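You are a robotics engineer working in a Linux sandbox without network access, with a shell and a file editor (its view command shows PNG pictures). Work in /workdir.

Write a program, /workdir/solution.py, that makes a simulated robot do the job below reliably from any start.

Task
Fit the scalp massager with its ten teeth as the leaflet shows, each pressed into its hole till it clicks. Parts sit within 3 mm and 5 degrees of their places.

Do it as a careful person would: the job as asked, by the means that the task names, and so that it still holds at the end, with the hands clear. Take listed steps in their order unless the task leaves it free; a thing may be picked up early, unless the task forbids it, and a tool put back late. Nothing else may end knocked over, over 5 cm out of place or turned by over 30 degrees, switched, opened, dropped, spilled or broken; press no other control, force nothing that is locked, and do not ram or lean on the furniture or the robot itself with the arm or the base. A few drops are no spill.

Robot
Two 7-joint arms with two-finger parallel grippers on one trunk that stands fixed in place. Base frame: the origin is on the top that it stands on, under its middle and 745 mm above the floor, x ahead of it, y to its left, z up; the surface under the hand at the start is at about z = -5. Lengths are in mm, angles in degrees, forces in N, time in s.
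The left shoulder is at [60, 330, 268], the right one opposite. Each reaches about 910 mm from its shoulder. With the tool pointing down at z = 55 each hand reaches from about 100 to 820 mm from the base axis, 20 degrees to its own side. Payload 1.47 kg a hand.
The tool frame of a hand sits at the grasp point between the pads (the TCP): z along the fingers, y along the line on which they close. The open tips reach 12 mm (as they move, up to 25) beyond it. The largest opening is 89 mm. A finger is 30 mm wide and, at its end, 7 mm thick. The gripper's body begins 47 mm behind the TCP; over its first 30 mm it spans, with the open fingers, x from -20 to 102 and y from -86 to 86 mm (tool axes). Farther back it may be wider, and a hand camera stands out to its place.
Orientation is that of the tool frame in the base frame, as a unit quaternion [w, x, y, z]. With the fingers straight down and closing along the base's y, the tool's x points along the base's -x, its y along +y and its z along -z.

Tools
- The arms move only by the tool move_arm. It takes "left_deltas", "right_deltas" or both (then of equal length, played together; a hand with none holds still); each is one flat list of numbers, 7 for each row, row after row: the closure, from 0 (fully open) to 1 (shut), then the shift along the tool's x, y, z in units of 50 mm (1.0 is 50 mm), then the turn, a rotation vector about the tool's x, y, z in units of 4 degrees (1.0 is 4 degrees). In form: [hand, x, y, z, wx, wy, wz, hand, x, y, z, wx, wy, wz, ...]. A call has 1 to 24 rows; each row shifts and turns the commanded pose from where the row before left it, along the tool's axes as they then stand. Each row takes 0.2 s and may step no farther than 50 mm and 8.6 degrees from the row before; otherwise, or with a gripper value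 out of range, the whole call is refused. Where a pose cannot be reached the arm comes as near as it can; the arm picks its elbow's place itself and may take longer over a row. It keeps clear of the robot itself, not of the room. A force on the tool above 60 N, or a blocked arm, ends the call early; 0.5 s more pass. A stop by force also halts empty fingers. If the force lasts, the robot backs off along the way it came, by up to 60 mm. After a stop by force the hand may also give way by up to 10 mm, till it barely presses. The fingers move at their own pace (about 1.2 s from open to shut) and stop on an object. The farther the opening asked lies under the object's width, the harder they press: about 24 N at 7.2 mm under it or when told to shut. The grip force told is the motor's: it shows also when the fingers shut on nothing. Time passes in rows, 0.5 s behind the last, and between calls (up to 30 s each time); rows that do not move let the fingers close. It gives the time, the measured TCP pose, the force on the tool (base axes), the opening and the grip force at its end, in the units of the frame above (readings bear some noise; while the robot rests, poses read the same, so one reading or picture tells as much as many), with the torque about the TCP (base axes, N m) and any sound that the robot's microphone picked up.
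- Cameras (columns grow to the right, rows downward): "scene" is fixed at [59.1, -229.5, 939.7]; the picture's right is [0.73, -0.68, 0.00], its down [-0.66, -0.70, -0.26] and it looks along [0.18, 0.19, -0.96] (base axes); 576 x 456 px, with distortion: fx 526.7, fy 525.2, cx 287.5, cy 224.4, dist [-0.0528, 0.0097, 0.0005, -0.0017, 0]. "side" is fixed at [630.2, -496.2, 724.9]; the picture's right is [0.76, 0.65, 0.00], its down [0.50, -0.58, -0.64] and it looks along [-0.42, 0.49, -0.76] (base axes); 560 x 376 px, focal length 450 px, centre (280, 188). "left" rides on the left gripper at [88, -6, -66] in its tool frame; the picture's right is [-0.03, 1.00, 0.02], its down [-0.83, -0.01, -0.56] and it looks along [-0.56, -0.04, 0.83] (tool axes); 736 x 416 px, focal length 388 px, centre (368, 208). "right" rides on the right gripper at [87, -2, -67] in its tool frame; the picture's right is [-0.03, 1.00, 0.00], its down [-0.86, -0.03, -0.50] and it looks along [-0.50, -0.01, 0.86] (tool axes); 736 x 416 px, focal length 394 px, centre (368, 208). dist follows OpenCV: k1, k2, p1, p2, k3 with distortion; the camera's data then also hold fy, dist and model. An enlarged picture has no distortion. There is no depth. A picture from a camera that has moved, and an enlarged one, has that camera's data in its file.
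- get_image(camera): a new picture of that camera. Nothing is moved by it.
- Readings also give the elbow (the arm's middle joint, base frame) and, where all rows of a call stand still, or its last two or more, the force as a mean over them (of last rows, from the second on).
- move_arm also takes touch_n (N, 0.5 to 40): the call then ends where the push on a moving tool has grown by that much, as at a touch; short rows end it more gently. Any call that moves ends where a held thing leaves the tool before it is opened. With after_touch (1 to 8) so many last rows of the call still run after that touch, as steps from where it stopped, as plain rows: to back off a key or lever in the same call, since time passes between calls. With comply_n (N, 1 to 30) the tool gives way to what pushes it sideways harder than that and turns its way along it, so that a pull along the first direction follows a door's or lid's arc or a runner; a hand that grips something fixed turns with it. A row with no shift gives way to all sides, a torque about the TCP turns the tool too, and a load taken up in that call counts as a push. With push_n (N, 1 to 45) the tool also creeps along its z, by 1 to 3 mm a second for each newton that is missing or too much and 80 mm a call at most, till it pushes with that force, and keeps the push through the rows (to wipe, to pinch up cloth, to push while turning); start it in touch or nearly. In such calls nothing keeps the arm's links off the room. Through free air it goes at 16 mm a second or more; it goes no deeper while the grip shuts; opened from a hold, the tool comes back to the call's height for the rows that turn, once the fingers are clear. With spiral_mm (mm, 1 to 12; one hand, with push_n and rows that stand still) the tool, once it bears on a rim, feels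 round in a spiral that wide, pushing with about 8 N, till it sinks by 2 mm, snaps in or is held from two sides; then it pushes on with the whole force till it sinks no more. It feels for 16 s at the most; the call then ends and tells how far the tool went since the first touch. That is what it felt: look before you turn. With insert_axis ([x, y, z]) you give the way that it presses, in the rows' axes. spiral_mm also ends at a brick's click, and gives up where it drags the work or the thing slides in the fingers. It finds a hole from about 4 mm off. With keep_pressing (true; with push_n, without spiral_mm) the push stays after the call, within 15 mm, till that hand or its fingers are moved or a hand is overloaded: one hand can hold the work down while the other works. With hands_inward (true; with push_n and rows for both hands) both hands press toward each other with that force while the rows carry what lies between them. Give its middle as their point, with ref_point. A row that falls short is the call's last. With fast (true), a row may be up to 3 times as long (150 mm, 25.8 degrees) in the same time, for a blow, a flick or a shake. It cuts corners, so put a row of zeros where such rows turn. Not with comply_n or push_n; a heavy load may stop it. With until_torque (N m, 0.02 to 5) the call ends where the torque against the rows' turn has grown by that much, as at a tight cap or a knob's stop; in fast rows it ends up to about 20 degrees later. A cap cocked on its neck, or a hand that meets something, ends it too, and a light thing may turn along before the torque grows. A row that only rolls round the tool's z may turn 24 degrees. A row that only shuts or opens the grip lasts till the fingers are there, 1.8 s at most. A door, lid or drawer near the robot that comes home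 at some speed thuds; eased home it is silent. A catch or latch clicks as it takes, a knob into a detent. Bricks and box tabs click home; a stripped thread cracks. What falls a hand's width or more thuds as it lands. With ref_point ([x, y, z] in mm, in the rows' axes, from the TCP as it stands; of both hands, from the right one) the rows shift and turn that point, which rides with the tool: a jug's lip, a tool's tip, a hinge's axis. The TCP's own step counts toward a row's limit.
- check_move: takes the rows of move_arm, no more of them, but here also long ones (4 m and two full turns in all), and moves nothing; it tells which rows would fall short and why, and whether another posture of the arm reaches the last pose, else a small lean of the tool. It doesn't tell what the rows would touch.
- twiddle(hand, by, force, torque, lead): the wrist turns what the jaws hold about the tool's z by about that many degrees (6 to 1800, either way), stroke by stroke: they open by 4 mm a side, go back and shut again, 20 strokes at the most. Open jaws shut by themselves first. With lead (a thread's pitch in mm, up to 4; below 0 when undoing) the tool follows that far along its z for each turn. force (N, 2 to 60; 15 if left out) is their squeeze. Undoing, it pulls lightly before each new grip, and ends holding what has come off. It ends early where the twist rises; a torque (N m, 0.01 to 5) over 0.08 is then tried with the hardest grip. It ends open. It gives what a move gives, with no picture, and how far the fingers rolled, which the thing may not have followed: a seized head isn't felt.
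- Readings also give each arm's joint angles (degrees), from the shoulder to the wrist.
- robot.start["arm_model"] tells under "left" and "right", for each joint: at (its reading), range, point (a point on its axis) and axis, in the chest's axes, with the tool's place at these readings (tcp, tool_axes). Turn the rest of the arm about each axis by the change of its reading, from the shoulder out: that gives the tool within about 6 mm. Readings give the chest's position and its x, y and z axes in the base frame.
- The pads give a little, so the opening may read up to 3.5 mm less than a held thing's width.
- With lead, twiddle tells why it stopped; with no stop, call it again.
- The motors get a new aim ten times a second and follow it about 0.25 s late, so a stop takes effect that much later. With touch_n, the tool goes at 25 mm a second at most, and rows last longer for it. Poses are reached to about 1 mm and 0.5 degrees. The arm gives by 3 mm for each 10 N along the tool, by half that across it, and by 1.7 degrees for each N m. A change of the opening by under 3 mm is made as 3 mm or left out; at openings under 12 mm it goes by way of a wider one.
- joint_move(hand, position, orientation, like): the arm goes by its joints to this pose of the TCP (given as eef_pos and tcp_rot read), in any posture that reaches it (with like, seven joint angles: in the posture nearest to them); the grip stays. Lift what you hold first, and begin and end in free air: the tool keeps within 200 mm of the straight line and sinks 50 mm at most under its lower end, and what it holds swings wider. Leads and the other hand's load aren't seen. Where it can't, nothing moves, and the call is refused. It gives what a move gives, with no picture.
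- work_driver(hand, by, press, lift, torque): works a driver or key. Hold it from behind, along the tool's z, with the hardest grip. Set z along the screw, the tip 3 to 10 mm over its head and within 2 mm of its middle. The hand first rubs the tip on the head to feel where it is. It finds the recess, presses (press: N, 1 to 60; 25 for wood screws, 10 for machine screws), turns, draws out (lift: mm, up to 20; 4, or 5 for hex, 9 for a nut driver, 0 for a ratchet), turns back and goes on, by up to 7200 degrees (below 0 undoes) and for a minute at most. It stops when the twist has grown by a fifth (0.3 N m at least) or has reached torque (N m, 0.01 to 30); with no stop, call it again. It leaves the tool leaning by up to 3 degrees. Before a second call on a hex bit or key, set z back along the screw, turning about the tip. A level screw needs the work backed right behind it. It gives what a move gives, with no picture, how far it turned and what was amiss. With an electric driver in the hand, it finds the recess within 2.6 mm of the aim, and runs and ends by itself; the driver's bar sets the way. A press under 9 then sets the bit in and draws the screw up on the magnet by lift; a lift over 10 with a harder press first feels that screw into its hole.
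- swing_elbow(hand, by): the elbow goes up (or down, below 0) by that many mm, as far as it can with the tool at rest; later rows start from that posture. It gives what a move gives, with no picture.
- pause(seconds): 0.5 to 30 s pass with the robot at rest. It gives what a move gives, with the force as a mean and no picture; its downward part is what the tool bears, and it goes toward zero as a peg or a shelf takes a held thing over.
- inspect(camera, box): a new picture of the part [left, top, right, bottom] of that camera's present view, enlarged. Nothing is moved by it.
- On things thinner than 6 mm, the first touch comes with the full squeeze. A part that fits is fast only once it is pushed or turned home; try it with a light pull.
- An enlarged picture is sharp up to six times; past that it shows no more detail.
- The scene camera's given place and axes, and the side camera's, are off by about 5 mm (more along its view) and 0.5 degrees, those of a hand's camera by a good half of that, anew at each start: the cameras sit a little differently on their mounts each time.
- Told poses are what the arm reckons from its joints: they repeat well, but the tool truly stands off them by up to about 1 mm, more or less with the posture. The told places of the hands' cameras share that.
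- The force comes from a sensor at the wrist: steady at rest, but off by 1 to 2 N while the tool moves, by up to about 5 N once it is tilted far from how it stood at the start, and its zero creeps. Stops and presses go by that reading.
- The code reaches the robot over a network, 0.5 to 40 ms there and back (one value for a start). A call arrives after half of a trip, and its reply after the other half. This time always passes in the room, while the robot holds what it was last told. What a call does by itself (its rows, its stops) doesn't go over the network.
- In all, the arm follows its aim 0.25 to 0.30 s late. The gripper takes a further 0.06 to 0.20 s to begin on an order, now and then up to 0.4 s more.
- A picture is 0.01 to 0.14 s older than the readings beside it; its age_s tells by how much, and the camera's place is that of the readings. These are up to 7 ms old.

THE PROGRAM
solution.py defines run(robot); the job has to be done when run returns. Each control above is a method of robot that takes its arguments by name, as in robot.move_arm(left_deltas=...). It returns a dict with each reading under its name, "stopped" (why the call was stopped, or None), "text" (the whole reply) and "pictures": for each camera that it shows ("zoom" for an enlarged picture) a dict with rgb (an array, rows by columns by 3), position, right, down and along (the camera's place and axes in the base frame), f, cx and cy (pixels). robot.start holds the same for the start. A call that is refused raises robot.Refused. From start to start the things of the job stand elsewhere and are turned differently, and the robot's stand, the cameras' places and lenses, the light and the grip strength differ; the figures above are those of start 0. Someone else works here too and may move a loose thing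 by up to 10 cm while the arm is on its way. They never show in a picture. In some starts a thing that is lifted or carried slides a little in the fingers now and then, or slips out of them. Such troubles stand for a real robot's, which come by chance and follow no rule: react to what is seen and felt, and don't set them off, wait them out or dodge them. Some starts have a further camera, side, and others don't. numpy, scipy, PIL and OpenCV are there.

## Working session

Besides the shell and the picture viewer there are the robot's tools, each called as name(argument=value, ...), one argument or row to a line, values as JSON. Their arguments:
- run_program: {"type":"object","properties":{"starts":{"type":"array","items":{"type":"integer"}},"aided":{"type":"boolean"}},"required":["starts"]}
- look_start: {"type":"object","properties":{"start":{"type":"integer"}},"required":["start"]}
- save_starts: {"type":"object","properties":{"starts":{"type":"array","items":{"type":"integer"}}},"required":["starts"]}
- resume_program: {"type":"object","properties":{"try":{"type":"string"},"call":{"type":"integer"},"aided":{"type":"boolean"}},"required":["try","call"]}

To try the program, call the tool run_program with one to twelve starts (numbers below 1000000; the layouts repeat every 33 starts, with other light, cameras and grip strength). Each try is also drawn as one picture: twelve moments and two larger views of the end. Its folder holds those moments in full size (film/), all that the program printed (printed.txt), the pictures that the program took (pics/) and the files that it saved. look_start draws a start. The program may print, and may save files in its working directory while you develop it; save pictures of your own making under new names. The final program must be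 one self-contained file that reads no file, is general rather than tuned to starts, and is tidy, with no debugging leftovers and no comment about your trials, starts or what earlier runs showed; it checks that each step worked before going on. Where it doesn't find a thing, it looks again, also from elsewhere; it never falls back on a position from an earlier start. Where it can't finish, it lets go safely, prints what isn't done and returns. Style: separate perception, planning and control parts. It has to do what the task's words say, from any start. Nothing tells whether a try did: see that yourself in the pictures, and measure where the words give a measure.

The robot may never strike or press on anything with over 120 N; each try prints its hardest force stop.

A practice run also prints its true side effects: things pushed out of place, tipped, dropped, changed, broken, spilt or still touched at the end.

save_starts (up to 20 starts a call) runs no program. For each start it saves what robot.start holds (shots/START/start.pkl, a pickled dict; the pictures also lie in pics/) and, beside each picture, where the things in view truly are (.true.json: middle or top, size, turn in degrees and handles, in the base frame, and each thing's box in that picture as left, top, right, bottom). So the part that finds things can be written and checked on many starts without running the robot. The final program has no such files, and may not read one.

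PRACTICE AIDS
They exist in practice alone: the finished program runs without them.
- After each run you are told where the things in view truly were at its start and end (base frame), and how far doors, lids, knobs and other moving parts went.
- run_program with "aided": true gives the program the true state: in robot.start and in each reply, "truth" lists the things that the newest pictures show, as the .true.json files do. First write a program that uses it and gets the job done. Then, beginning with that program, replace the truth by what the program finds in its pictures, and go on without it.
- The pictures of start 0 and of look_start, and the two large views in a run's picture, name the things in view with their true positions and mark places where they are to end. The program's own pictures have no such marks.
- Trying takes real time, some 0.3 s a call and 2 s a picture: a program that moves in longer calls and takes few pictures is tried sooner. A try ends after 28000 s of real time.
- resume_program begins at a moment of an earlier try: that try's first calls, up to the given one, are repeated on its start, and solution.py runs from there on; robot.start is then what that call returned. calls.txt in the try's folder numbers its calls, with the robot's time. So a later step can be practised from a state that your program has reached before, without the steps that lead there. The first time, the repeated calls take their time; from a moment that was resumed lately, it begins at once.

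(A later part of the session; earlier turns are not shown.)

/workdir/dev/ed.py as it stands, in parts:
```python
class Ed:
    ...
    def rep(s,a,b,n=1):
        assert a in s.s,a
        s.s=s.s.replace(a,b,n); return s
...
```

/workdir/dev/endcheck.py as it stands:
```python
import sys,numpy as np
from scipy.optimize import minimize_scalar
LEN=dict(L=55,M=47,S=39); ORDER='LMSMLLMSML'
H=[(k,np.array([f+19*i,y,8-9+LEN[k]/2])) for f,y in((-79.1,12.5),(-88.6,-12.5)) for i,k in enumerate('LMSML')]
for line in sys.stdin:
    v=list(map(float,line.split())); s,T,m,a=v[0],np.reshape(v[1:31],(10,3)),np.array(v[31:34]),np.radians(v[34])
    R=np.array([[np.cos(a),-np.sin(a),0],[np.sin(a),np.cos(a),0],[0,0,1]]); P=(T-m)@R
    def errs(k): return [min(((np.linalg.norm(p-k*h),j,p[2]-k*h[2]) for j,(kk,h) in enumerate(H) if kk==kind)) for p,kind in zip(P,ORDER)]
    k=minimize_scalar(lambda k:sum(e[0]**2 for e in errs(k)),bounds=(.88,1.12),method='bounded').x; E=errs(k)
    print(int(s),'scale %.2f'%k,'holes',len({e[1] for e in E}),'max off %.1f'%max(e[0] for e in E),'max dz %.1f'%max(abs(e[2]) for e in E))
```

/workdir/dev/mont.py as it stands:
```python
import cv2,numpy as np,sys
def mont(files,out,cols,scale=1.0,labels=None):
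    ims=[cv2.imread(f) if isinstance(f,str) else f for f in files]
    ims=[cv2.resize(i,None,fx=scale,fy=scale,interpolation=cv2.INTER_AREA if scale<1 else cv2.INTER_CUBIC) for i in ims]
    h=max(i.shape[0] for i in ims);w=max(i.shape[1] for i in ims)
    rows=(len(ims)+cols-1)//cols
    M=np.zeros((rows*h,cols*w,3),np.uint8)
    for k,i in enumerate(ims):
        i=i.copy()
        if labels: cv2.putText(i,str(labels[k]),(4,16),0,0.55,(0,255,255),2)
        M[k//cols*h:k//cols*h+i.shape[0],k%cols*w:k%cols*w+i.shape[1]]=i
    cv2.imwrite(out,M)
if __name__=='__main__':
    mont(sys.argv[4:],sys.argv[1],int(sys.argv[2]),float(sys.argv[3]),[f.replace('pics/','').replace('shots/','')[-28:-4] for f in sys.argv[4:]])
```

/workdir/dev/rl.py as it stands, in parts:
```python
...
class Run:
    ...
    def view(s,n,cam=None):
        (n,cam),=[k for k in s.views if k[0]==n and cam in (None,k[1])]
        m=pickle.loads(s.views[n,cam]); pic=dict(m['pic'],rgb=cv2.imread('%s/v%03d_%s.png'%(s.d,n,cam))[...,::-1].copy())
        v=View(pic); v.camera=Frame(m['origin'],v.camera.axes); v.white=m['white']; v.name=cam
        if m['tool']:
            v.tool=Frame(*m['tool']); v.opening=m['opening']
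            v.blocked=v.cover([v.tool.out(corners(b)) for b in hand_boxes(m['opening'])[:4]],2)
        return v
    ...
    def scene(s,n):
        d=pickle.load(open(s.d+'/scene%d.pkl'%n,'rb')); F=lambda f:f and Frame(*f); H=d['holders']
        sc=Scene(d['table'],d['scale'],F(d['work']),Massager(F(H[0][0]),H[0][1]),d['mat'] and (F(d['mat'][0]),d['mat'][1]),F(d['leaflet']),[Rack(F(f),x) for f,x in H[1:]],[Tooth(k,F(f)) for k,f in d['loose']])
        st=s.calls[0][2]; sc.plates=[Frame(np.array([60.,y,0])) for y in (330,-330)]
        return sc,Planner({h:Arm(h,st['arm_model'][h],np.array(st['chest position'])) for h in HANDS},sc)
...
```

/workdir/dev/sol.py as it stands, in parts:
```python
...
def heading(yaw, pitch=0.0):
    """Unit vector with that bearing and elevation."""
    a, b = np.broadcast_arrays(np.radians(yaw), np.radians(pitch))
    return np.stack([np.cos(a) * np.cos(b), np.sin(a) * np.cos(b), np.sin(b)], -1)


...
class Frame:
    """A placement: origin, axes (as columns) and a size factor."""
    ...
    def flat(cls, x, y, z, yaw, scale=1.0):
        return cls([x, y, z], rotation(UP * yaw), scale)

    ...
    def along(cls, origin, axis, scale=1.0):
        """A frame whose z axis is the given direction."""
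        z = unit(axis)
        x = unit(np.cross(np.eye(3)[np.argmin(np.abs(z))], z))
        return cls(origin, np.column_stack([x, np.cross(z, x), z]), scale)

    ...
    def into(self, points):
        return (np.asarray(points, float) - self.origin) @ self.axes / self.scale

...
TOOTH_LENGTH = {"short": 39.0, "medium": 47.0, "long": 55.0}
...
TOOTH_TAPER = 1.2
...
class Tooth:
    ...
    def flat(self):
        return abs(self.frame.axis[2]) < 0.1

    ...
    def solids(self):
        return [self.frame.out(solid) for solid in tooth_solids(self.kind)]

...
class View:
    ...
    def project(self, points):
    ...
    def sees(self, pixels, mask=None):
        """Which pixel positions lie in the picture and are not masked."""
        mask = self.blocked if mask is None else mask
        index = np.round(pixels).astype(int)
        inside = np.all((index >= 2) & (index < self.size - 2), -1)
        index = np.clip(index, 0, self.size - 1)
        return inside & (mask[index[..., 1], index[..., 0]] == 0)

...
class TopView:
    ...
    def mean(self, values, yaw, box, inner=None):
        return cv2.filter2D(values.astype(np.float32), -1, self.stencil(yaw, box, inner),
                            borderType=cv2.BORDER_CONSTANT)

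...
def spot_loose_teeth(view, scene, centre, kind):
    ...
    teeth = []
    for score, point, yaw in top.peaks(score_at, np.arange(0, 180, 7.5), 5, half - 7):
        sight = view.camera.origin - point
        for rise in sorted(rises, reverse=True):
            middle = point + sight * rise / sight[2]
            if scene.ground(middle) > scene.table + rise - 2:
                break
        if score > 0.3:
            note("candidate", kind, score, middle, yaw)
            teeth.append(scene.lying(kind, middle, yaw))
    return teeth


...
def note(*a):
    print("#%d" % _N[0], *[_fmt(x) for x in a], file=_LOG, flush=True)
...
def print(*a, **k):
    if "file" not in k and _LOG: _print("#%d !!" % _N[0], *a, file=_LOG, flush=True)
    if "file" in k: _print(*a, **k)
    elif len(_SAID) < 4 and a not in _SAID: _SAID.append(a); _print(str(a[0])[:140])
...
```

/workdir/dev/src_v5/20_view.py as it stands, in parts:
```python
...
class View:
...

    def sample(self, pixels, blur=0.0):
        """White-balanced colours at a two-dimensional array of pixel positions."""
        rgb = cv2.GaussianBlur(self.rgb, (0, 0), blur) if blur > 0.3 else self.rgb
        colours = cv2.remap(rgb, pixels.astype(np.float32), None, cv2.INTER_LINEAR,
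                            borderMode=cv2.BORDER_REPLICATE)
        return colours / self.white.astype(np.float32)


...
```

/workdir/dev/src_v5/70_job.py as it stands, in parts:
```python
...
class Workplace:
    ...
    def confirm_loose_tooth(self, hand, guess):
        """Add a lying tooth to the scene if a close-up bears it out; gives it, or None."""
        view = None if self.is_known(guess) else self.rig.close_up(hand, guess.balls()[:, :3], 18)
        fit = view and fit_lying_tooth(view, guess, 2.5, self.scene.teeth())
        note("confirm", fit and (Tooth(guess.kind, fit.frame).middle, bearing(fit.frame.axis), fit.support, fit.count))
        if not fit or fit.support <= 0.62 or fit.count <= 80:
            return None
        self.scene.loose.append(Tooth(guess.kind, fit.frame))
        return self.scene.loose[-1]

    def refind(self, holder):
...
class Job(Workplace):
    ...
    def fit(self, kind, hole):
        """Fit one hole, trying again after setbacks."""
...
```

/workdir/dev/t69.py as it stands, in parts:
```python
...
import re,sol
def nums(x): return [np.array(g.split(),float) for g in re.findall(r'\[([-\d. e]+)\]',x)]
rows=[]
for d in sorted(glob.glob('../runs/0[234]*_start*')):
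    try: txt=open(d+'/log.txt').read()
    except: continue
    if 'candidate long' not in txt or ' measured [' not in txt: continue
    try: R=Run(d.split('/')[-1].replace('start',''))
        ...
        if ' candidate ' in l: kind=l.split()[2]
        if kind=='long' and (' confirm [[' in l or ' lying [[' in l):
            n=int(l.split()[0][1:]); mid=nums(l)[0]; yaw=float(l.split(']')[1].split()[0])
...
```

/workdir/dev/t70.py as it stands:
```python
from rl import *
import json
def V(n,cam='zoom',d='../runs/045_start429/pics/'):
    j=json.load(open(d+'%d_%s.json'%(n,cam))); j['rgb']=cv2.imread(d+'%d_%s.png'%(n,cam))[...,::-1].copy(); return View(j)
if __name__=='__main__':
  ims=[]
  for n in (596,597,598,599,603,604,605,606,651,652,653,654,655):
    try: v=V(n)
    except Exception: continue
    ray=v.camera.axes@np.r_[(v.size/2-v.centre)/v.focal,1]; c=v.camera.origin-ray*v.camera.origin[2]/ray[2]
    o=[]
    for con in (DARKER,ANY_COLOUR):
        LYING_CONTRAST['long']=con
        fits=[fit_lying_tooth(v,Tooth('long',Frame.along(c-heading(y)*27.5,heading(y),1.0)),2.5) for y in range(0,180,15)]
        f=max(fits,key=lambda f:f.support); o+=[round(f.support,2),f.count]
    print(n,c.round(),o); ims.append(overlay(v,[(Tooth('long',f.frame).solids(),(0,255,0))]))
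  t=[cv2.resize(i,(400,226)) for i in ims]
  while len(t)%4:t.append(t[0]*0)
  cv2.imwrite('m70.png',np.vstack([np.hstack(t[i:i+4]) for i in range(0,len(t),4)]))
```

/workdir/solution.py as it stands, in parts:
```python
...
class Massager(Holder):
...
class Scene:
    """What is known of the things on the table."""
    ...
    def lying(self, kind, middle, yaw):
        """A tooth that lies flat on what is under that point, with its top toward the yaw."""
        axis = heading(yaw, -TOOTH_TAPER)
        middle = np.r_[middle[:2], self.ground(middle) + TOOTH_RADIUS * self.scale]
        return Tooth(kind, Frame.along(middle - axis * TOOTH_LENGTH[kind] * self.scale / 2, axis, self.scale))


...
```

```bash
cd /workdir/dev; cat > t73.py <<'E'
from rl import *
import re
def nums(x): return [np.array(g.split(),float) for g in re.findall(r'\[([-\d. e]+)\]',x)]
tot=0; far=[]
for d in sorted(glob.glob('../runs/0[34]*_start*')):
    try: txt=open(d+'/log.txt').read(); R=Run(d.split('/')[-1].replace('start',''))
    except Exception: continue
    if ' measured [' not in txt: continue
    kind='short'
    for l in txt.split('\n'):
        if ' measured [' in l: k=float(l.split(']')[1].split()[1]); m=nums(l)[0]; my=float(l.split(']')[1].split()[0])
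        if ' candidate ' in l: kind=l.split()[2]
        if ' confirm [[' in l:
            n=int(l.split()[0][1:]); mid=nums(l)[0]; yaw,sup,cnt=map(float,l.split(']')[1].split())
            if sup<=0.62 or cnt<=80: continue
            try: v=R.view(n)
            except Exception: continue
            ax=heading(yaw,-TOOTH_TAPER); g=Tooth(kind,Frame.along(mid-ax*TOOTH_LENGTH[kind]/2*k,ax,k)); tot+=1
            ins=v.sees(v.project(np.vstack(g.solids())),0*v.blocked).mean()
            w=Frame.flat(*m,my if my<0 else my-180).into(mid)[:2]
            if abs(w[0])>380 or abs(w[1])>230: far.append((d[8:],kind,w.round().tolist()))
            if ins<1: print(d[8:],n,kind,mid,sup,cnt,round(ins,2))
print(tot); print(sorted(set(map(str,far))))
E
timeout 550 python t73.py
```

```text
037_start149 41 short [151.4 343.6  -0.3] 0.718 112.0 0.78
042_start341 30 short [176.3  36.3  -3.2] 0.873 140.0 0.44
396
[]
```

```bash
cd /workdir/dev; python - <<'E'
from ed import Ed
with Ed('20_view.py') as e:
    e.rep('''    def sample(self, pixels, blur=0.0):''','''    def contains(self, solids):
        """Whether the solids lie wholly inside the picture, hidden or not."""
        return self.sees(self.project(np.vstack(solids)), np.zeros_like(self.blocked)).all()

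    def sample(self, pixels, blur=0.0):''')
with Ed('70_job.py') as e:
    e.rep('''        if not fit or fit.support <= 0.62 or fit.count <= 80:
            return None
        self.scene.loose.append(Tooth(guess.kind, fit.frame))
        return self.scene.loose[-1]
''','''        tooth = fit and Tooth(guess.kind, fit.frame)
        if not (fit and fit.support > 0.62 and fit.count > 80 and view.contains(tooth.solids())):
            return None
        self.scene.loose.append(tooth)
        return tooth
''')
E
sh build.sh; python - <<'E'
from t70 import *
z=V(606); sc=Scene(table=-5.0,scale=1.0,massager=Massager(Frame.flat(311,-116,15,-91)),plates=[])
print(z.contains(sc.lying('long',np.array([-130,-228,0.]),90).solids()), z.contains(sc.lying('long',np.array([-83,-188,0.]),90).solids()))
E
python final.py; cd ..; md5sum solution.py; cp solution.py dev/final_v2.py; grep -c "note(" solution.py; grep -n "def confirm_loose_tooth" -A11 solution.py
```

```text
False True
unused: ['run']
undefined: set()
2809 lines; long: []
[]
1eddb1878263a2e98ef7c8d3ccac56c7  solution.py
0
2397:    def confirm_loose_tooth(self, hand, guess):
2398-        """Add a lying tooth to the scene if a close-up bears it out; gives it, or None."""
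2399-        view = None if self.is_known(guess) else self.rig.close_up(hand, guess.balls()[:, :3], 18)
2400-        fit = view and fit_lying_tooth(view, guess, 2.5, self.scene.teeth())
2401-        tooth = fit and Tooth(guess.kind, fit.frame)
2402-        if not (fit and fit.support > 0.62 and fit.count > 80 and view.contains(tooth.solids())):
2403-            return None
2404-        self.scene.loose.append(tooth)
2405-        return tooth
2406-
2407-    def refind(self, holder):
2408-        """Look again for a holder that is not where or as it was."""
```

run_program(
  starts=[436,437,438,439,440,441,442,443,444,445,446,447],
)

```text
start 436: the program ran to its end; ended at 638 s after 423 calls; force stops 0; side effects: none; picture: runs/046_start436/film.png
truly, at the start (base frame, mm): long wooden tooth middle [211.0, 372.0, 31.0], turned -35.0 degrees; medium wooden tooth middle [264.0, 302.0, 27.0], turned 156.0 degrees; short wooden tooth middle [228.0, -80.0, 23.0], turned -156.0 degrees; medium wooden tooth middle [248.0, -126.0, 27.0], turned 176.0 degrees; long wooden tooth middle [257.0, 352.0, 31.0], turned 168.0 degrees; long wooden tooth middle [178.0, -73.0, 31.0], turned -158.0 degrees; medium wooden tooth middle [304.0, 331.0, 27.0], turned 11.0 degrees; short wooden tooth middle [325.0, 286.0, -3.0], turned 52.0 degrees; medium wooden tooth middle [279.0, -88.0, 27.0], turned -75.0 degrees; long wooden tooth middle [197.0, -119.0, 31.0], turned 60.0 degrees; leaflet middle [506.0, 93.0, 119.0], turned -91.0 degrees; muslin middle [312.0, 607.0, 13.0], its own corners [[384.0, 544.0, -8.0], [373.0, 658.0, -7.0], [269.0, 665.0, -8.0], [263.0, 487.0, -8.0]], 21% lying open; tooth rack middle [249.0, 332.0, 2.0], turned -114.0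 degrees; wooden massager back middle [235.0, 112.0, 4.0], turned -101.0 degrees; green rubber mat middle [235.0, 111.0, -6.0], turned -101.0 degrees; tooth rack middle [225.0, -101.0, 2.0], turned -98.0 degrees
truly, at the end (base frame, mm): long wooden tooth middle [225.0, 125.0, 32.0], turned -146.0 degrees; medium wooden tooth middle [229.0, 145.0, 28.0], turned 71.0 degrees; short wooden tooth middle [233.0, 165.0, 24.0], turned -119.0 degrees; medium wooden tooth middle [253.0, 130.0, 28.0], turned 45.0 degrees; long wooden tooth middle [240.0, 205.0, 32.0], turned 69.0 degrees; long wooden tooth middle [264.0, 190.0, 32.0], turned 42.0 degrees; medium wooden tooth middle [236.0, 185.0, 28.0], turned -89.0 degrees; short wooden tooth middle [257.0, 150.0, 24.0], turned -8.0 degrees; medium wooden tooth middle [261.0, 170.0, 28.0], turned -55.0 degrees; long wooden tooth middle [250.0, 111.0, 32.0], turned -85.0 degrees; wooden massager back middle [236.0, 109.0, 4.0], turned -100.0 degrees; green rubber mat middle [235.0, 111.0, -6.0], turned -101.0 degrees; yellow coarse sieve middle [37.0, 845.0, 4.0], turned -128.0 degrees; tooth rack middle [249.0, 332.0, 2.0], turned -114.0 degrees; tooth rack middle [225.0, -101.0, 2.0], turned -98.0 degrees; leaflet middle [506.0, 93.0, 119.0], turned -91.0 degrees
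All ten teeth have clicked home.

start 437: the program ran to its end; ended at 608 s after 413 calls; force stops 0; side effects: none; picture: runs/046_start437/film.png
truly, at the start (base frame, mm): long wooden tooth middle [285.0, 260.0, 31.0], turned 56.0 degrees; medium wooden tooth middle [371.0, 252.0, 27.0], turned 146.0 degrees; short wooden tooth middle [97.0, -101.0, 23.0], turned 48.0 degrees; medium wooden tooth middle [97.0, -51.0, 27.0], turned 89.0 degrees; long wooden tooth middle [327.0, 231.0, 31.0], turned -104.0 degrees; long wooden tooth middle [330.0, 281.0, 31.0], turned -145.0 degrees; medium wooden tooth middle [141.0, -127.0, 27.0], turned 114.0 degrees; short wooden tooth middle [433.0, 260.0, -3.0], turned -34.0 degrees; medium wooden tooth middle [368.0, 203.0, 27.0], turned -75.0 degrees; long wooden tooth middle [53.0, -75.0, 31.0], turned 52.0 degrees; leaflet middle [473.0, 55.0, 121.0], turned -125.0 degrees; muslin middle [543.0, 461.0, 13.0], its own corners [[571.0, 369.0, -8.0], [621.0, 473.0, -7.0], [535.0, 533.0, -8.0], [439.0, 384.0, -8.0]], 21% lying open; tooth rack middle [339.0, 249.0, 2.0], turned 56.0 degrees; small steel beaker middle [514.0, 611.0, 18.0], turned -106.0 degrees; wooden massager back middle [216.0, 95.0, 4.0], turned -127.0 degrees; green rubber mat middle [215.0, 94.0, -6.0], turned -127.0 degrees
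truly, at the end (base frame, mm): long wooden tooth middle [262.0, 177.0, 32.0], turned 109.0 degrees; medium wooden tooth middle [241.0, 105.0, 28.0], turned 20.0 degrees; short wooden tooth middle [238.0, 145.0, 24.0], turned -19.0 degrees; medium wooden tooth middle [226.0, 129.0, 28.0], turned -24.0 degrees; long wooden tooth middle [277.0, 153.0, 32.0], turned -22.0 degrees; long wooden tooth middle [228.0, 89.0, 32.0], turned 102.0 degrees; medium wooden tooth middle [250.0, 161.0, 28.0], turned 94.0 degrees; short wooden tooth middle [253.0, 121.0, 24.0], turned -114.0 degrees; medium wooden tooth middle [265.0, 137.0, 28.0], turned 53.0 degrees; long wooden tooth middle [214.0, 113.0, 32.0], turned -60.0 degrees; wooden massager back middle [216.0, 94.0, 4.0], turned -128.0 degrees; green rubber mat middle [215.0, 94.0, -6.0], turned -127.0 degrees; tooth rack middle [339.0, 249.0, 2.0], turned 56.0 degrees; leaflet middle [473.0, 55.0, 121.0], turned -125.0 degrees; tooth rack middle [108.0, -82.0, 2.0], turned 59.0 degrees; muslin middle [543.0, 461.0, 13.0], its own corners [[571.0, 369.0, -8.0], [621.0, 473.0, -7.0], [535.0, 533.0, -8.0], [439.0, 384.0, -8.0]], 21% lying open
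All ten teeth have clicked home.

start 438: the program ran to its end; ended at 677 s after 503 calls; force stops 0; side effects: none; picture: runs/046_start438/film.png
truly, at the start (base frame, mm): long wooden tooth middle [294.0, -279.0, 29.0], turned -60.0 degrees; medium wooden tooth middle [342.0, -273.0, 25.0], turned 100.0 degrees; short wooden tooth middle [284.0, 48.0, -4.0], turned -90.0 degrees; medium wooden tooth middle [322.0, -316.0, 25.0], turned 167.0 degrees; long wooden tooth middle [390.0, -268.0, 29.0], turned -54.0 degrees; long wooden tooth middle [370.0, -311.0, 29.0], turned 57.0 degrees; medium wooden tooth middle [306.0, 124.0, 25.0], turned -77.0 degrees; short wooden tooth middle [282.0, 159.0, -4.0], turned 86.0 degrees; medium wooden tooth middle [257.0, 122.0, 25.0], turned -79.0 degrees; long wooden tooth middle [283.0, 82.0, 29.0], turned 48.0 degrees; leaflet middle [531.0, -89.0, 126.0], turned -90.0 degrees; tooth rack middle [344.0, -294.0, 0.0], turned -84.0 degrees; tooth rack middle [258.0, 102.0, 0.0], turned -88.0 degrees; green rubber mat middle [291.0, -91.0, -7.0], turned -79.0 degrees; wooden massager back middle [291.0, -90.0, 3.0], turned -79.0 degrees
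truly, at the end (base frame, mm): long wooden tooth middle [278.0, -80.0, 30.0], turned 163.0 degrees; medium wooden tooth middle [268.0, -23.0, 26.0], turned -126.0 degrees; short wooden tooth middle [271.0, -42.0, 22.0], turned -78.0 degrees; medium wooden tooth middle [275.0, -61.0, 26.0], turned 103.0 degrees; long wooden tooth middle [291.0, -9.0, 30.0], turned -22.0 degrees; long wooden tooth middle [264.0, -4.0, 30.0], turned 160.0 degrees; medium wooden tooth middle [294.0, -28.0, 26.0], turned -6.0 degrees; short wooden tooth middle [298.0, -47.0, 22.0], turned -33.0 degrees; medium wooden tooth middle [301.0, -66.0, 26.0], turned -99.0 degrees; long wooden tooth middle [305.0, -85.0, 30.0], turned 14.0 degrees; wooden massager back middle [293.0, -90.0, 3.0], turned -80.0 degrees; green rubber mat middle [291.0, -91.0, -7.0], turned -79.0 degrees; tooth rack middle [258.0, 102.0, 0.0], turned -88.0 degrees; leaflet middle [531.0, -89.0, 126.0], turned -90.0 degrees; tooth rack middle [344.0, -293.0, 0.0], turned -84.0 degrees
At hole 3 of the far row: the left arm was stopped on its way (stopped in row 11 (left hand): the held thing left the tool; the commanded pose is now the measured one).
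At hole 3 of the far row: the tooth slipped out of the fingers.
All ten teeth have clicked home.

start 439: the program ran to its end; ended at 754 s after 493 calls; force stops 0; side effects: none; picture: runs/046_start439/film.png
truly, at the start (base frame, mm): long wooden tooth middle [54.0, -172.0, 33.0], turned 8.0 degrees; medium wooden tooth middle [193.0, 196.0, 28.0], turned -17.0 degrees; short wooden tooth middle [-1.0, 205.0, -1.0], turned 172.0 degrees; medium wooden tooth middle [151.0, -197.0, 28.0], turned -93.0 degrees; long wooden tooth middle [165.0, 236.0, 33.0], turned -40.0 degrees; long wooden tooth middle [116.0, -231.0, 33.0], turned -100.0 degrees; medium wooden tooth middle [215.0, 239.0, 28.0], turned -24.0 degrees; short wooden tooth middle [90.0, 208.0, -1.0], turned 109.0 degrees; medium wooden tooth middle [68.0, -219.0, 28.0], turned 80.0 degrees; long wooden tooth middle [103.0, -185.0, 33.0], turned 56.0 degrees; leaflet middle [384.0, 9.0, 117.0], turned -82.0 degrees; muslin middle [243.0, 475.0, 15.0], its own corners [[310.0, 407.0, -6.0], [306.0, 522.0, -5.0], [203.0, 536.0, -6.0], [186.0, 358.0, -6.0]], 21% lying open; wooden massager back middle [141.0, 4.0, 6.0], turned -90.0 degrees; green rubber mat middle [141.0, 3.0, -5.0], turned -90.0 degrees
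truly, at the end (base frame, mm): long wooden tooth middle [131.0, 97.0, 33.0], turned -102.0 degrees; medium wooden tooth middle [156.0, 67.0, 29.0], turned 114.0 degrees; short wooden tooth middle [156.0, 47.0, 25.0], turned 11.0 degrees; medium wooden tooth middle [130.0, 77.0, 29.0], turned 132.0 degrees; long wooden tooth middle [156.0, 87.0, 33.0], turned 97.0 degrees; long wooden tooth middle [129.0, 18.0, 33.0], turned -73.0 degrees; medium wooden tooth middle [155.0, 27.0, 29.0], turned -83.0 degrees; short wooden tooth middle [130.0, 58.0, 25.0], turned 90.0 degrees; medium wooden tooth middle [129.0, 38.0, 29.0], turned -69.0 degrees; long wooden tooth middle [155.0, 8.0, 33.0], turned -77.0 degrees; wooden massager back middle [142.0, 4.0, 6.0], turned -91.0 degrees; green rubber mat middle [141.0, 3.0, -5.0], turned -90.0 degrees; tooth rack middle [198.0, 192.0, 3.0], turned -86.0 degrees; yellow coarse sieve middle [-35.0, 717.0, 6.0], turned -57.0 degrees; leaflet middle [384.0, 9.0, 117.0], turned -82.0 degrees; tooth rack middle [97.0, -205.0, 3.0], turned -105.0 degrees
All ten teeth have clicked home.

start 440: the program ran to its end; ended at 728 s after 509 calls; force stops 0; side effects: none; picture: runs/046_start440/film.png
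truly, at the start (base frame, mm): long wooden tooth middle [310.0, -366.0, 32.0], turned -179.0 degrees; medium wooden tooth middle [250.0, 104.0, 27.0], turned -156.0 degrees; short wooden tooth middle [178.0, 36.0, -3.0], turned -140.0 degrees; medium wooden tooth middle [286.0, -322.0, 27.0], turned 60.0 degrees; long wooden tooth middle [349.0, 87.0, 32.0], turned -26.0 degrees; long wooden tooth middle [317.0, 50.0, 32.0], turned -118.0 degrees; medium wooden tooth middle [337.0, -325.0, 27.0], turned -5.0 degrees; short wooden tooth middle [216.0, 122.0, -3.0], turned -110.0 degrees; medium wooden tooth middle [299.0, 96.0, 27.0], turned -124.0 degrees; long wooden tooth middle [268.0, 58.0, 32.0], turned 168.0 degrees; leaflet middle [527.0, -123.0, 132.0], turned -104.0 degrees; tooth rack middle [296.0, 75.0, 2.0], turned -99.0 degrees; wooden massager back middle [308.0, -123.0, 5.0], turned -95.0 degrees; tooth rack middle [285.0, -343.0, 2.0], turned -93.0 degrees; green rubber mat middle [308.0, -124.0, -6.0], turned -95.0 degrees; muslin middle [314.0, 363.0, 13.0], its own corners [[392.0, 307.0, -7.0], [368.0, 420.0, -6.0], [264.0, 415.0, -7.0], [278.0, 238.0, -7.0]], 21% lying open
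truly, at the end (base frame, mm): long wooden tooth middle [298.0, -108.0, 33.0], turned 168.0 degrees; medium wooden tooth middle [325.0, -101.0, 29.0], turned 167.0 degrees; short wooden tooth middle [302.0, -69.0, 24.0], turned 159.0 degrees; medium wooden tooth middle [300.0, -89.0, 29.0], turned 113.0 degrees; long wooden tooth middle [331.0, -41.0, 33.0], turned 43.0 degrees; long wooden tooth middle [323.0, -121.0, 33.0], turned -50.0 degrees; medium wooden tooth middle [304.0, -49.0, 29.0], turned 55.0 degrees; short wooden tooth middle [327.0, -81.0, 24.0], turned 52.0 degrees; medium wooden tooth middle [329.0, -61.0, 29.0], turned 68.0 degrees; long wooden tooth middle [305.0, -29.0, 33.0], turned -123.0 degrees; wooden massager back middle [310.0, -123.0, 5.0], turned -95.0 degrees; green rubber mat middle [308.0, -124.0, -6.0], turned -95.0 degrees; muslin middle [314.0, 363.0, 13.0], its own corners [[392.0, 307.0, -7.0], [368.0, 420.0, -6.0], [264.0, 415.0, -7.0], [278.0, 238.0, -7.0]], 21% lying open; leaflet middle [527.0, -123.0, 132.0], turned -104.0 degrees; tooth rack middle [296.0, 75.0, 2.0], turned -99.0 degrees; tooth rack middle [285.0, -343.0, 2.0], turned -93.0 degrees
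At hole 2 of the near row: the right arm was stopped on its way (stopped in row 19 (right hand): the held thing left the tool; the commanded pose is now the measured one).
At hole 2 of the near row: the tooth slipped out of the fingers.
All ten teeth have clicked home.

start 441: the program ran to its end; ended at 625 s after 453 calls; force stops 0; side effects: none; picture: runs/046_start441/film.png
truly, at the start (base frame, mm): long wooden tooth middle [272.0, 91.0, 34.0], turned 42.0 degrees; medium wooden tooth middle [291.0, -324.0, 30.0], turned 9.0 degrees; short wooden tooth middle [203.0, 158.0, 0.0], turned 100.0 degrees; medium wooden tooth middle [239.0, 127.0, 30.0], turned 143.0 degrees; long wooden tooth middle [288.0, 137.0, 34.0], turned -169.0 degrees; long wooden tooth middle [339.0, -313.0, 34.0], turned -122.0 degrees; medium wooden tooth middle [354.0, -267.0, 30.0], turned 149.0 degrees; short wooden tooth middle [239.0, 46.0, 0.0], turned -84.0 degrees; medium wooden tooth middle [306.0, -278.0, 30.0], turned 144.0 degrees; long wooden tooth middle [257.0, -289.0, 34.0], turned -31.0 degrees; leaflet middle [535.0, -146.0, 128.0], turned -85.0 degrees; tooth rack middle [243.0, 107.0, 5.0], turned -79.0 degrees; tooth rack middle [310.0, -298.0, 5.0], turned -77.0 degrees; wooden massager back middle [266.0, -93.0, 7.0], turned -82.0 degrees; green rubber mat middle [266.0, -94.0, -3.0], turned -82.0 degrees
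truly, at the end (base frame, mm): long wooden tooth middle [269.0, -7.0, 35.0], turned -161.0 degrees; medium wooden tooth middle [250.0, -60.0, 31.0], turned 108.0 degrees; short wooden tooth middle [274.0, -46.0, 27.0], turned 159.0 degrees; medium wooden tooth middle [277.0, -66.0, 31.0], turned 88.0 degrees; long wooden tooth middle [242.0, -1.0, 35.0], turned -31.0 degrees; long wooden tooth middle [279.0, -86.0, 35.0], turned 156.0 degrees; medium wooden tooth middle [272.0, -27.0, 31.0], turned -157.0 degrees; short wooden tooth middle [247.0, -40.0, 27.0], turned 22.0 degrees; medium wooden tooth middle [245.0, -20.0, 31.0], turned -103.0 degrees; long wooden tooth middle [252.0, -79.0, 35.0], turned 52.0 degrees; wooden massager back middle [267.0, -91.0, 7.0], turned -82.0 degrees; green rubber mat middle [266.0, -94.0, -3.0], turned -82.0 degrees; tooth rack middle [235.0, 145.0, 5.0], turned -82.0 degrees; tooth rack middle [310.0, -298.0, 5.0], turned -77.0 degrees; leaflet middle [535.0, -146.0, 128.0], turned -85.0 degrees; small steel beaker middle [84.0, 537.0, 22.0], turned -96.0 degrees
All ten teeth have clicked home.

start 442: the program ran to its end; ended at 734 s after 484 calls; force stops 0; side effects: none; picture: runs/046_start442/film.png
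truly, at the start (base frame, mm): long wooden tooth middle [249.0, -103.0, 34.0], turned 53.0 degrees; medium wooden tooth middle [163.0, -72.0, 30.0], turned -117.0 degrees; short wooden tooth middle [235.0, 296.0, 2.0], turned -8.0 degrees; medium wooden tooth middle [277.0, 373.0, 30.0], turned -35.0 degrees; long wooden tooth middle [323.0, 366.0, 34.0], turned 66.0 degrees; long wooden tooth middle [215.0, -132.0, 34.0], turned -48.0 degrees; medium wooden tooth middle [293.0, 332.0, 30.0], turned 82.0 degrees; short wooden tooth middle [347.0, 317.0, 2.0], turned 84.0 degrees; medium wooden tooth middle [206.0, -88.0, 30.0], turned -115.0 degrees; long wooden tooth middle [171.0, -116.0, 34.0], turned 120.0 degrees; leaflet middle [467.0, 185.0, 130.0], turned -99.0 degrees; muslin middle [379.0, 606.0, 19.0], its own corners [[443.0, 536.0, -2.0], [444.0, 651.0, -1.0], [341.0, 669.0, -2.0], [317.0, 492.0, -2.0]], 21% lying open; tooth rack middle [274.0, 354.0, 7.0], turned -100.0 degrees; wooden massager back middle [269.0, 123.0, 9.0], turned -98.0 degrees; green rubber mat middle [269.0, 122.0, 0.0], turned -98.0 degrees; tooth rack middle [200.0, -106.0, 7.0], turned -110.0 degrees
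truly, at the end (base frame, mm): long wooden tooth middle [293.0, 195.0, 35.0], turned 78.0 degrees; medium wooden tooth middle [291.0, 177.0, 31.0], turned -109.0 degrees; short wooden tooth middle [290.0, 158.0, 27.0], turned -79.0 degrees; medium wooden tooth middle [265.0, 152.0, 31.0], turned -132.0 degrees; long wooden tooth middle [270.0, 206.0, 35.0], turned -76.0 degrees; long wooden tooth middle [286.0, 122.0, 35.0], turned 157.0 degrees; medium wooden tooth middle [269.0, 188.0, 31.0], turned -29.0 degrees; short wooden tooth middle [267.0, 170.0, 27.0], turned 28.0 degrees; medium wooden tooth middle [288.0, 140.0, 31.0], turned 90.0 degrees; long wooden tooth middle [263.0, 134.0, 35.0], turned -36.0 degrees; wooden massager back middle [274.0, 120.0, 9.0], turned -96.0 degrees; green rubber mat middle [269.0, 122.0, 0.0], turned -98.0 degrees; leaflet middle [467.0, 185.0, 130.0], turned -99.0 degrees; tooth rack middle [274.0, 354.0, 7.0], turned -100.0 degrees; tooth rack middle [199.0, -105.0, 7.0], turned -110.0 degrees
All ten teeth have clicked home.

start 443: the program ran to its end; ended at 638 s after 458 calls; force stops 0; side effects: none; picture: runs/046_start443/film.png
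truly, at the start (base frame, mm): long wooden tooth middle [292.0, -143.0, 36.0], turned 76.0 degrees; medium wooden tooth middle [305.0, 321.0, 32.0], turned -112.0 degrees; short wooden tooth middle [378.0, 215.0, 3.0], turned -100.0 degrees; medium wooden tooth middle [398.0, 297.0, 32.0], turned -73.0 degrees; long wooden tooth middle [274.0, -100.0, 36.0], turned -54.0 degrees; long wooden tooth middle [365.0, 264.0, 36.0], turned 57.0 degrees; medium wooden tooth middle [321.0, -107.0, 32.0], turned 176.0 degrees; short wooden tooth middle [405.0, 327.0, 4.0], turned -2.0 degrees; medium wooden tooth middle [319.0, 276.0, 32.0], turned -80.0 degrees; long wooden tooth middle [352.0, 309.0, 36.0], turned -54.0 degrees; tooth rack middle [347.0, 290.0, 8.0], turned -104.0 degrees; leaflet middle [553.0, 63.0, 124.0], turned -91.0 degrees; wooden massager back middle [329.0, 90.0, 11.0], turned -103.0 degrees; green rubber mat middle [329.0, 89.0, 1.0], turned -103.0 degrees; tooth rack middle [271.0, -119.0, 8.0], turned -99.0 degrees; muslin middle [440.0, 566.0, 20.0], its own corners [[504.0, 494.0, -1.0], [506.0, 610.0, 0.0], [404.0, 629.0, -1.0], [377.0, 453.0, -1.0]], 21% lying open
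truly, at the end (base frame, mm): long wooden tooth middle [322.0, 105.0, 37.0], turned -29.0 degrees; medium wooden tooth middle [327.0, 124.0, 33.0], turned 159.0 degrees; short wooden tooth middle [353.0, 127.0, 29.0], turned -27.0 degrees; medium wooden tooth middle [358.0, 145.0, 33.0], turned -11.0 degrees; long wooden tooth middle [344.0, 90.0, 37.0], turned 128.0 degrees; long wooden tooth middle [362.0, 164.0, 37.0], turned 164.0 degrees; medium wooden tooth middle [349.0, 109.0, 33.0], turned 20.0 degrees; short wooden tooth middle [331.0, 142.0, 29.0], turned 150.0 degrees; medium wooden tooth middle [335.0, 160.0, 33.0], turned -19.0 degrees; long wooden tooth middle [340.0, 179.0, 37.0], turned 22.0 degrees; wooden massager back middle [331.0, 90.0, 11.0], turned -103.0 degrees; green rubber mat middle [329.0, 89.0, 1.0], turned -103.0 degrees; leaflet middle [553.0, 63.0, 124.0], turned -91.0 degrees; tooth rack middle [347.0, 290.0, 8.0], turned -104.0 degrees; tooth rack middle [271.0, -119.0, 8.0], turned -99.0 degrees; muslin middle [440.0, 566.0, 20.0], its own corners [[504.0, 494.0, -1.0], [506.0, 610.0, 0.0], [404.0, 629.0, -1.0], [377.0, 453.0, -1.0]], 21% lying open
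At hole 5 of the near row: the left arm was stopped on its way (stopped in row 21 (left hand): the held thing left the tool; the commanded pose is now the measured one).
At hole 5 of the near row: the tooth slipped out of the fingers.
All ten teeth have clicked home.

start 444: the program ran to its end; ended at 679 s after 463 calls; force stops 0; side effects: none; picture: runs/046_start444/film.png
truly, at the start (base frame, mm): long wooden tooth middle [261.0, 402.0, 37.0], turned -136.0 degrees; medium wooden tooth middle [241.0, -40.0, 33.0], turned 148.0 degrees; short wooden tooth middle [298.0, 360.0, 4.0], turned 50.0 degrees; medium wooden tooth middle [220.0, 2.0, 33.0], turned 112.0 degrees; long wooden tooth middle [225.0, 431.0, 37.0], turned -170.0 degrees; long wooden tooth middle [289.0, -43.0, 37.0], turned 95.0 degrees; medium wooden tooth middle [270.0, 448.0, 33.0], turned 17.0 degrees; short wooden tooth middle [185.0, 454.0, 4.0], turned 160.0 degrees; medium wooden tooth middle [268.0, -1.0, 33.0], turned 56.0 degrees; long wooden tooth middle [316.0, -5.0, 37.0], turned 154.0 degrees; leaflet middle [534.0, 218.0, 133.0], turned -88.0 degrees; orange rice basket middle [44.0, 798.0, 21.0], turned -76.0 degrees; tooth rack middle [266.0, -22.0, 9.0], turned -94.0 degrees; small steel beaker middle [187.0, 821.0, 26.0], turned -143.0 degrees; wooden massager back middle [253.0, 211.0, 12.0], turned -87.0 degrees; green rubber mat middle [253.0, 209.0, 2.0], turned -87.0 degrees
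truly, at the end (base frame, mm): long wooden tooth middle [239.0, 300.0, 39.0], turned -118.0 degrees; medium wooden tooth middle [240.0, 281.0, 35.0], turned -59.0 degrees; short wooden tooth middle [241.0, 261.0, 31.0], turned -27.0 degrees; medium wooden tooth middle [267.0, 234.0, 35.0], turned -99.0 degrees; long wooden tooth middle [243.0, 223.0, 39.0], turned 76.0 degrees; long wooden tooth middle [268.0, 215.0, 39.0], turned -39.0 degrees; medium wooden tooth middle [242.0, 242.0, 35.0], turned -131.0 degrees; short wooden tooth middle [267.0, 253.0, 31.0], turned 3.0 degrees; medium wooden tooth middle [266.0, 272.0, 35.0], turned -27.0 degrees; long wooden tooth middle [265.0, 291.0, 39.0], turned 169.0 degrees; wooden massager back middle [256.0, 211.0, 12.0], turned -88.0 degrees; green rubber mat middle [253.0, 209.0, 2.0], turned -87.0 degrees; tooth rack middle [232.0, 412.0, 9.0], turned -69.0 degrees; leaflet middle [534.0, 218.0, 133.0], turned -88.0 degrees; tooth rack middle [266.0, -22.0, 9.0], turned -94.0 degrees; yellow coarse sieve middle [-40.0, 870.0, 12.0], turned -58.0 degrees
All ten teeth have clicked home.

start 445: the program ran to its end; ended at 747 s after 506 calls; force stops 0; side effects: none; picture: runs/046_start445/film.png
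truly, at the start (base frame, mm): long wooden tooth middle [276.0, 14.0, 25.0], turned 73.0 degrees; medium wooden tooth middle [192.0, 384.0, 22.0], turned 88.0 degrees; short wooden tooth middle [166.0, 337.0, -5.0], turned -160.0 degrees; medium wooden tooth middle [320.0, 5.0, 22.0], turned 70.0 degrees; long wooden tooth middle [211.0, 423.0, 25.0], turned -47.0 degrees; long wooden tooth middle [291.0, -27.0, 25.0], turned -26.0 degrees; medium wooden tooth middle [256.0, 426.0, 22.0], turned 173.0 degrees; short wooden tooth middle [232.0, 22.0, 18.0], turned 125.0 degrees; medium wooden tooth middle [236.0, 387.0, 22.0], turned 153.0 degrees; long wooden tooth middle [247.0, -19.0, 25.0], turned 39.0 degrees; leaflet middle [460.0, 249.0, 115.0], turned -72.0 degrees; orange rice basket middle [15.0, 783.0, 11.0], turned -118.0 degrees; small steel beaker middle [100.0, 815.0, 18.0], turned -48.0 degrees; muslin middle [197.0, 682.0, 11.0], its own corners [[282.0, 637.0, -9.0], [243.0, 746.0, -8.0], [140.0, 728.0, -9.0], [178.0, 553.0, -9.0]], 21% lying open; tooth rack middle [273.0, -5.0, -1.0], turned -101.0 degrees; teal soaking cup middle [26.0, 940.0, 14.0], turned -127.0 degrees
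truly, at the end (base frame, mm): long wooden tooth middle [264.0, 273.0, 27.0], turned 82.0 degrees; medium wooden tooth middle [238.0, 231.0, 23.0], turned -37.0 degrees; short wooden tooth middle [262.0, 238.0, 19.0], turned -17.0 degrees; medium wooden tooth middle [263.0, 256.0, 23.0], turned 130.0 degrees; long wooden tooth middle [237.0, 213.0, 27.0], turned 176.0 degrees; long wooden tooth middle [259.0, 203.0, 27.0], turned -149.0 degrees; medium wooden tooth middle [260.0, 220.0, 23.0], turned 45.0 degrees; short wooden tooth middle [239.0, 249.0, 19.0], turned 135.0 degrees; medium wooden tooth middle [240.0, 266.0, 23.0], turned 160.0 degrees; long wooden tooth middle [242.0, 284.0, 27.0], turned 45.0 degrees; wooden massager back middle [247.0, 200.0, 2.0], turned -94.0 degrees; green rubber mat middle [246.0, 200.0, -8.0], turned -94.0 degrees; leaflet middle [460.0, 249.0, 115.0], turned -72.0 degrees; tooth rack middle [273.0, -5.0, -1.0], turned -101.0 degrees; tooth rack middle [209.0, 444.0, -1.0], turned -88.0 degrees; orange rice basket middle [15.0, 783.0, 11.0], turned -118.0 degrees
All ten teeth have clicked home.

start 446: the program ran to its end; ended at 923 s after 559 calls; force stops 0; side effects: none; picture: runs/046_start446/film.png
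truly, at the start (base frame, mm): long wooden tooth middle [173.0, -108.0, 30.0], turned 43.0 degrees; medium wooden tooth middle [174.0, 322.0, 26.0], turned -21.0 degrees; short wooden tooth middle [274.0, 335.0, -1.0], turned 68.0 degrees; medium wooden tooth middle [188.0, 279.0, 26.0], turned 8.0 degrees; long wooden tooth middle [219.0, 312.0, 30.0], turned -138.0 degrees; long wooden tooth middle [234.0, 269.0, 30.0], turned -57.0 degrees; medium wooden tooth middle [143.0, -143.0, 26.0], turned -90.0 degrees; short wooden tooth middle [153.0, 341.0, -1.0], turned 169.0 degrees; medium wooden tooth middle [127.0, -100.0, 26.0], turned -118.0 degrees; long wooden tooth middle [265.0, 302.0, 30.0], turned 117.0 degrees; leaflet middle [410.0, -7.0, 135.0], turned -93.0 degrees; muslin middle [306.0, 570.0, 15.0], its own corners [[370.0, 499.0, -6.0], [372.0, 614.0, -5.0], [269.0, 632.0, -6.0], [244.0, 456.0, -6.0]], 21% lying open; wooden massager back middle [172.0, 64.0, 6.0], turned -101.0 degrees; green rubber mat middle [172.0, 63.0, -4.0], turned -101.0 degrees; tooth rack middle [124.0, -119.0, 3.0], turned -100.0 degrees; tooth rack middle [215.0, 293.0, 3.0], turned -102.0 degrees
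truly, at the end (base frame, mm): long wooden tooth middle [195.0, 58.0, 32.0], turned -106.0 degrees; medium wooden tooth middle [179.0, 91.0, 28.0], turned -120.0 degrees; short wooden tooth middle [204.0, 94.0, 24.0], turned 121.0 degrees; medium wooden tooth middle [188.0, 127.0, 28.0], turned -85.0 degrees; long wooden tooth middle [174.0, 73.0, 32.0], turned 118.0 degrees; long wooden tooth middle [193.0, 145.0, 32.0], turned -177.0 degrees; medium wooden tooth middle [200.0, 76.0, 28.0], turned 121.0 degrees; short wooden tooth middle [183.0, 109.0, 24.0], turned 152.0 degrees; medium wooden tooth middle [209.0, 112.0, 28.0], turned 91.0 degrees; long wooden tooth middle [214.0, 130.0, 32.0], turned 12.0 degrees; wooden massager back middle [182.0, 58.0, 6.0], turned -105.0 degrees; green rubber mat middle [172.0, 63.0, -4.0], turned -101.0 degrees; leaflet middle [410.0, -7.0, 135.0], turned -93.0 degrees; tooth rack middle [124.0, -119.0, 3.0], turned -100.0 degrees; tooth rack middle [252.0, 302.0, 3.0], turned -103.0 degrees
All ten teeth have clicked home.

start 447: the program ran to its end; ended at 919 s after 558 calls; force stops 0; side effects: none; picture: runs/046_start447/film.png
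truly, at the start (base frame, mm): long wooden tooth middle [178.0, -106.0, 30.0], turned -24.0 degrees; medium wooden tooth middle [199.0, 374.0, 26.0], turned 67.0 degrees; short wooden tooth middle [236.0, 411.0, -4.0], turned 74.0 degrees; medium wooden tooth middle [270.0, 322.0, 26.0], turned 80.0 degrees; long wooden tooth middle [164.0, -58.0, 30.0], turned -38.0 degrees; long wooden tooth middle [300.0, 362.0, 30.0], turned 147.0 degrees; medium wooden tooth middle [214.0, -71.0, 26.0], turned 131.0 degrees; short wooden tooth middle [192.0, 303.0, -4.0], turned 173.0 degrees; medium wooden tooth middle [219.0, 329.0, 26.0], turned -176.0 degrees; long wooden tooth middle [249.0, 368.0, 30.0], turned 149.0 degrees; leaflet middle [458.0, 13.0, 131.0], turned -83.0 degrees; orange rice basket middle [184.0, 778.0, 11.0], turned -65.0 degrees; yellow coarse sieve middle [82.0, 872.0, 3.0], turned -118.0 degrees; small steel beaker middle [293.0, 774.0, 18.0], turned -106.0 degrees; wooden massager back middle [212.0, 146.0, 3.0], turned -101.0 degrees; green rubber mat middle [212.0, 145.0, -7.0], turned -101.0 degrees
truly, at the end (base frame, mm): long wooden tooth middle [205.0, 163.0, 32.0], turned 174.0 degrees; medium wooden tooth middle [209.0, 183.0, 27.0], turned -54.0 degrees; short wooden tooth middle [237.0, 187.0, 23.0], turned 48.0 degrees; medium wooden tooth middle [233.0, 168.0, 27.0], turned -22.0 degrees; long wooden tooth middle [245.0, 227.0, 32.0], turned -156.0 degrees; long wooden tooth middle [229.0, 148.0, 32.0], turned 30.0 degrees; medium wooden tooth middle [241.0, 207.0, 27.0], turned 15.0 degrees; short wooden tooth middle [213.0, 203.0, 23.0], turned -87.0 degrees; medium wooden tooth middle [217.0, 223.0, 27.0], turned -115.0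 degrees; long wooden tooth middle [221.0, 242.0, 32.0], turned 122.0 degrees; wooden massager back middle [215.0, 147.0, 3.0], turned -102.0 degrees; green rubber mat middle [212.0, 145.0, -7.0], turned -101.0 degrees; tooth rack middle [251.0, 386.0, 1.0], turned -97.0 degrees; leaflet middle [458.0, 13.0, 131.0], turned -83.0 degrees; tooth rack middle [159.0, -79.0, 1.0], turned -105.0 degrees; yellow coarse sieve middle [82.0, 872.0, 3.0], turned -118.0 degrees
All ten teeth have clicked home.
```

```bash
cd /workdir; md5sum solution.py dev/final_v2.py runs/046_start447/solution.py; ls runs | tail -3; cd dev; python endcheck.py <<'E'
436 225 125 32 229 145 28 233 165 24 253 130 28 240 205 32 264 190 32 236 185 28 257 150 24 261 170 28 250 111 32 236 109 4 -100
437 262 177 32 241 105 28 238 145 24 226 129 28 277 153 32 228 89 32 250 161 28 253 121 24 265 137 28 214 113 32 216 94 4 -128
438 278 -80 30 268 -23 26 271 -42 22 275 -61 26 291 -9 30 264 -4 30 294 -28 26 298 -47 22 301 -66 26 305 -85 30 293 -90 3 -80
439 131 97 33 156 67 29 156 47 25 130 77 29 156 87 33 129 18 33 155 27 29 130 58 25 129 38 29 155 8 33 142 4 6 -91
440 298 -108 33 325 -101 29 302 -69 24 300 -89 29 331 -41 33 323 -121 33 304 -49 29 327 -81 24 329 -61 29 305 -29 33 310 -123 5 -95
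441 269 -7 35 250 -60 31 274 -46 27 277 -66 31 242 -1 35 279 -86 35 272 -27 31 247 -40 27 245 -20 31 252 -79 35 267 -91 7 -82
442 293 195 35 291 177 31 290 158 27 265 152 31 270 206 35 286 122 35 269 188 31 267 170 27 288 140 31 263 134 35 274 120 9 -96
443 322 105 37 327 124 33 353 127 29 358 145 33 344 90 37 362 164 37 349 109 33 331 142 29 335 160 33 340 179 37 331 90 11 -103
444 239 300 39 240 281 35 241 261 31 267 234 35 243 223 39 268 215 39 242 242 35 267 253 31 266 272 35 265 291 39 256 211 12 -88
445 264 273 27 238 231 23 262 238 19 263 256 23 237 213 27 259 203 27 260 220 23 239 249 19 240 266 23 242 284 27 247 200 2 -94
446 195 58 32 179 91 28 204 94 24 188 127 28 174 73 32 193 145 32 200 76 28 183 109 24 209 112 28 214 130 32 182 58 6 -105
447 205 163 32 209 183 27 237 187 23 233 168 27 245 227 32 229 148 32 241 207 27 213 203 23 217 223 27 221 242 32 215 147 3 -102
E
```

```text
1eddb1878263a2e98ef7c8d3ccac56c7  solution.py
1eddb1878263a2e98ef7c8d3ccac56c7  dev/final_v2.py
1eddb1878263a2e98ef7c8d3ccac56c7  runs/046_start447/solution.py
046_start445
046_start446
046_start447
436 scale 1.07 holes 10 max off 1.2 max dz 0.4
437 scale 1.06 holes 10 max off 1.6 max dz 0.3
438 scale 1.01 holes 10 max off 1.0 max dz 0.3
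439 scale 1.05 holes 10 max off 1.2 max dz 0.7
440 scale 1.05 holes 10 max off 0.8 max dz 0.5
441 scale 1.05 holes 10 max off 1.3 max dz 0.6
442 scale 0.97 holes 10 max off 1.2 max dz 0.4
443 scale 1.00 holes 10 max off 1.6 max dz 0.4
444 scale 1.01 holes 10 max off 1.3 max dz 0.3
445 scale 0.94 holes 10 max off 1.0 max dz 0.4
446 scale 0.98 holes 10 max off 0.8 max dz 0.1
447 scale 1.07 holes 10 max off 1.1 max dz 0.6
```

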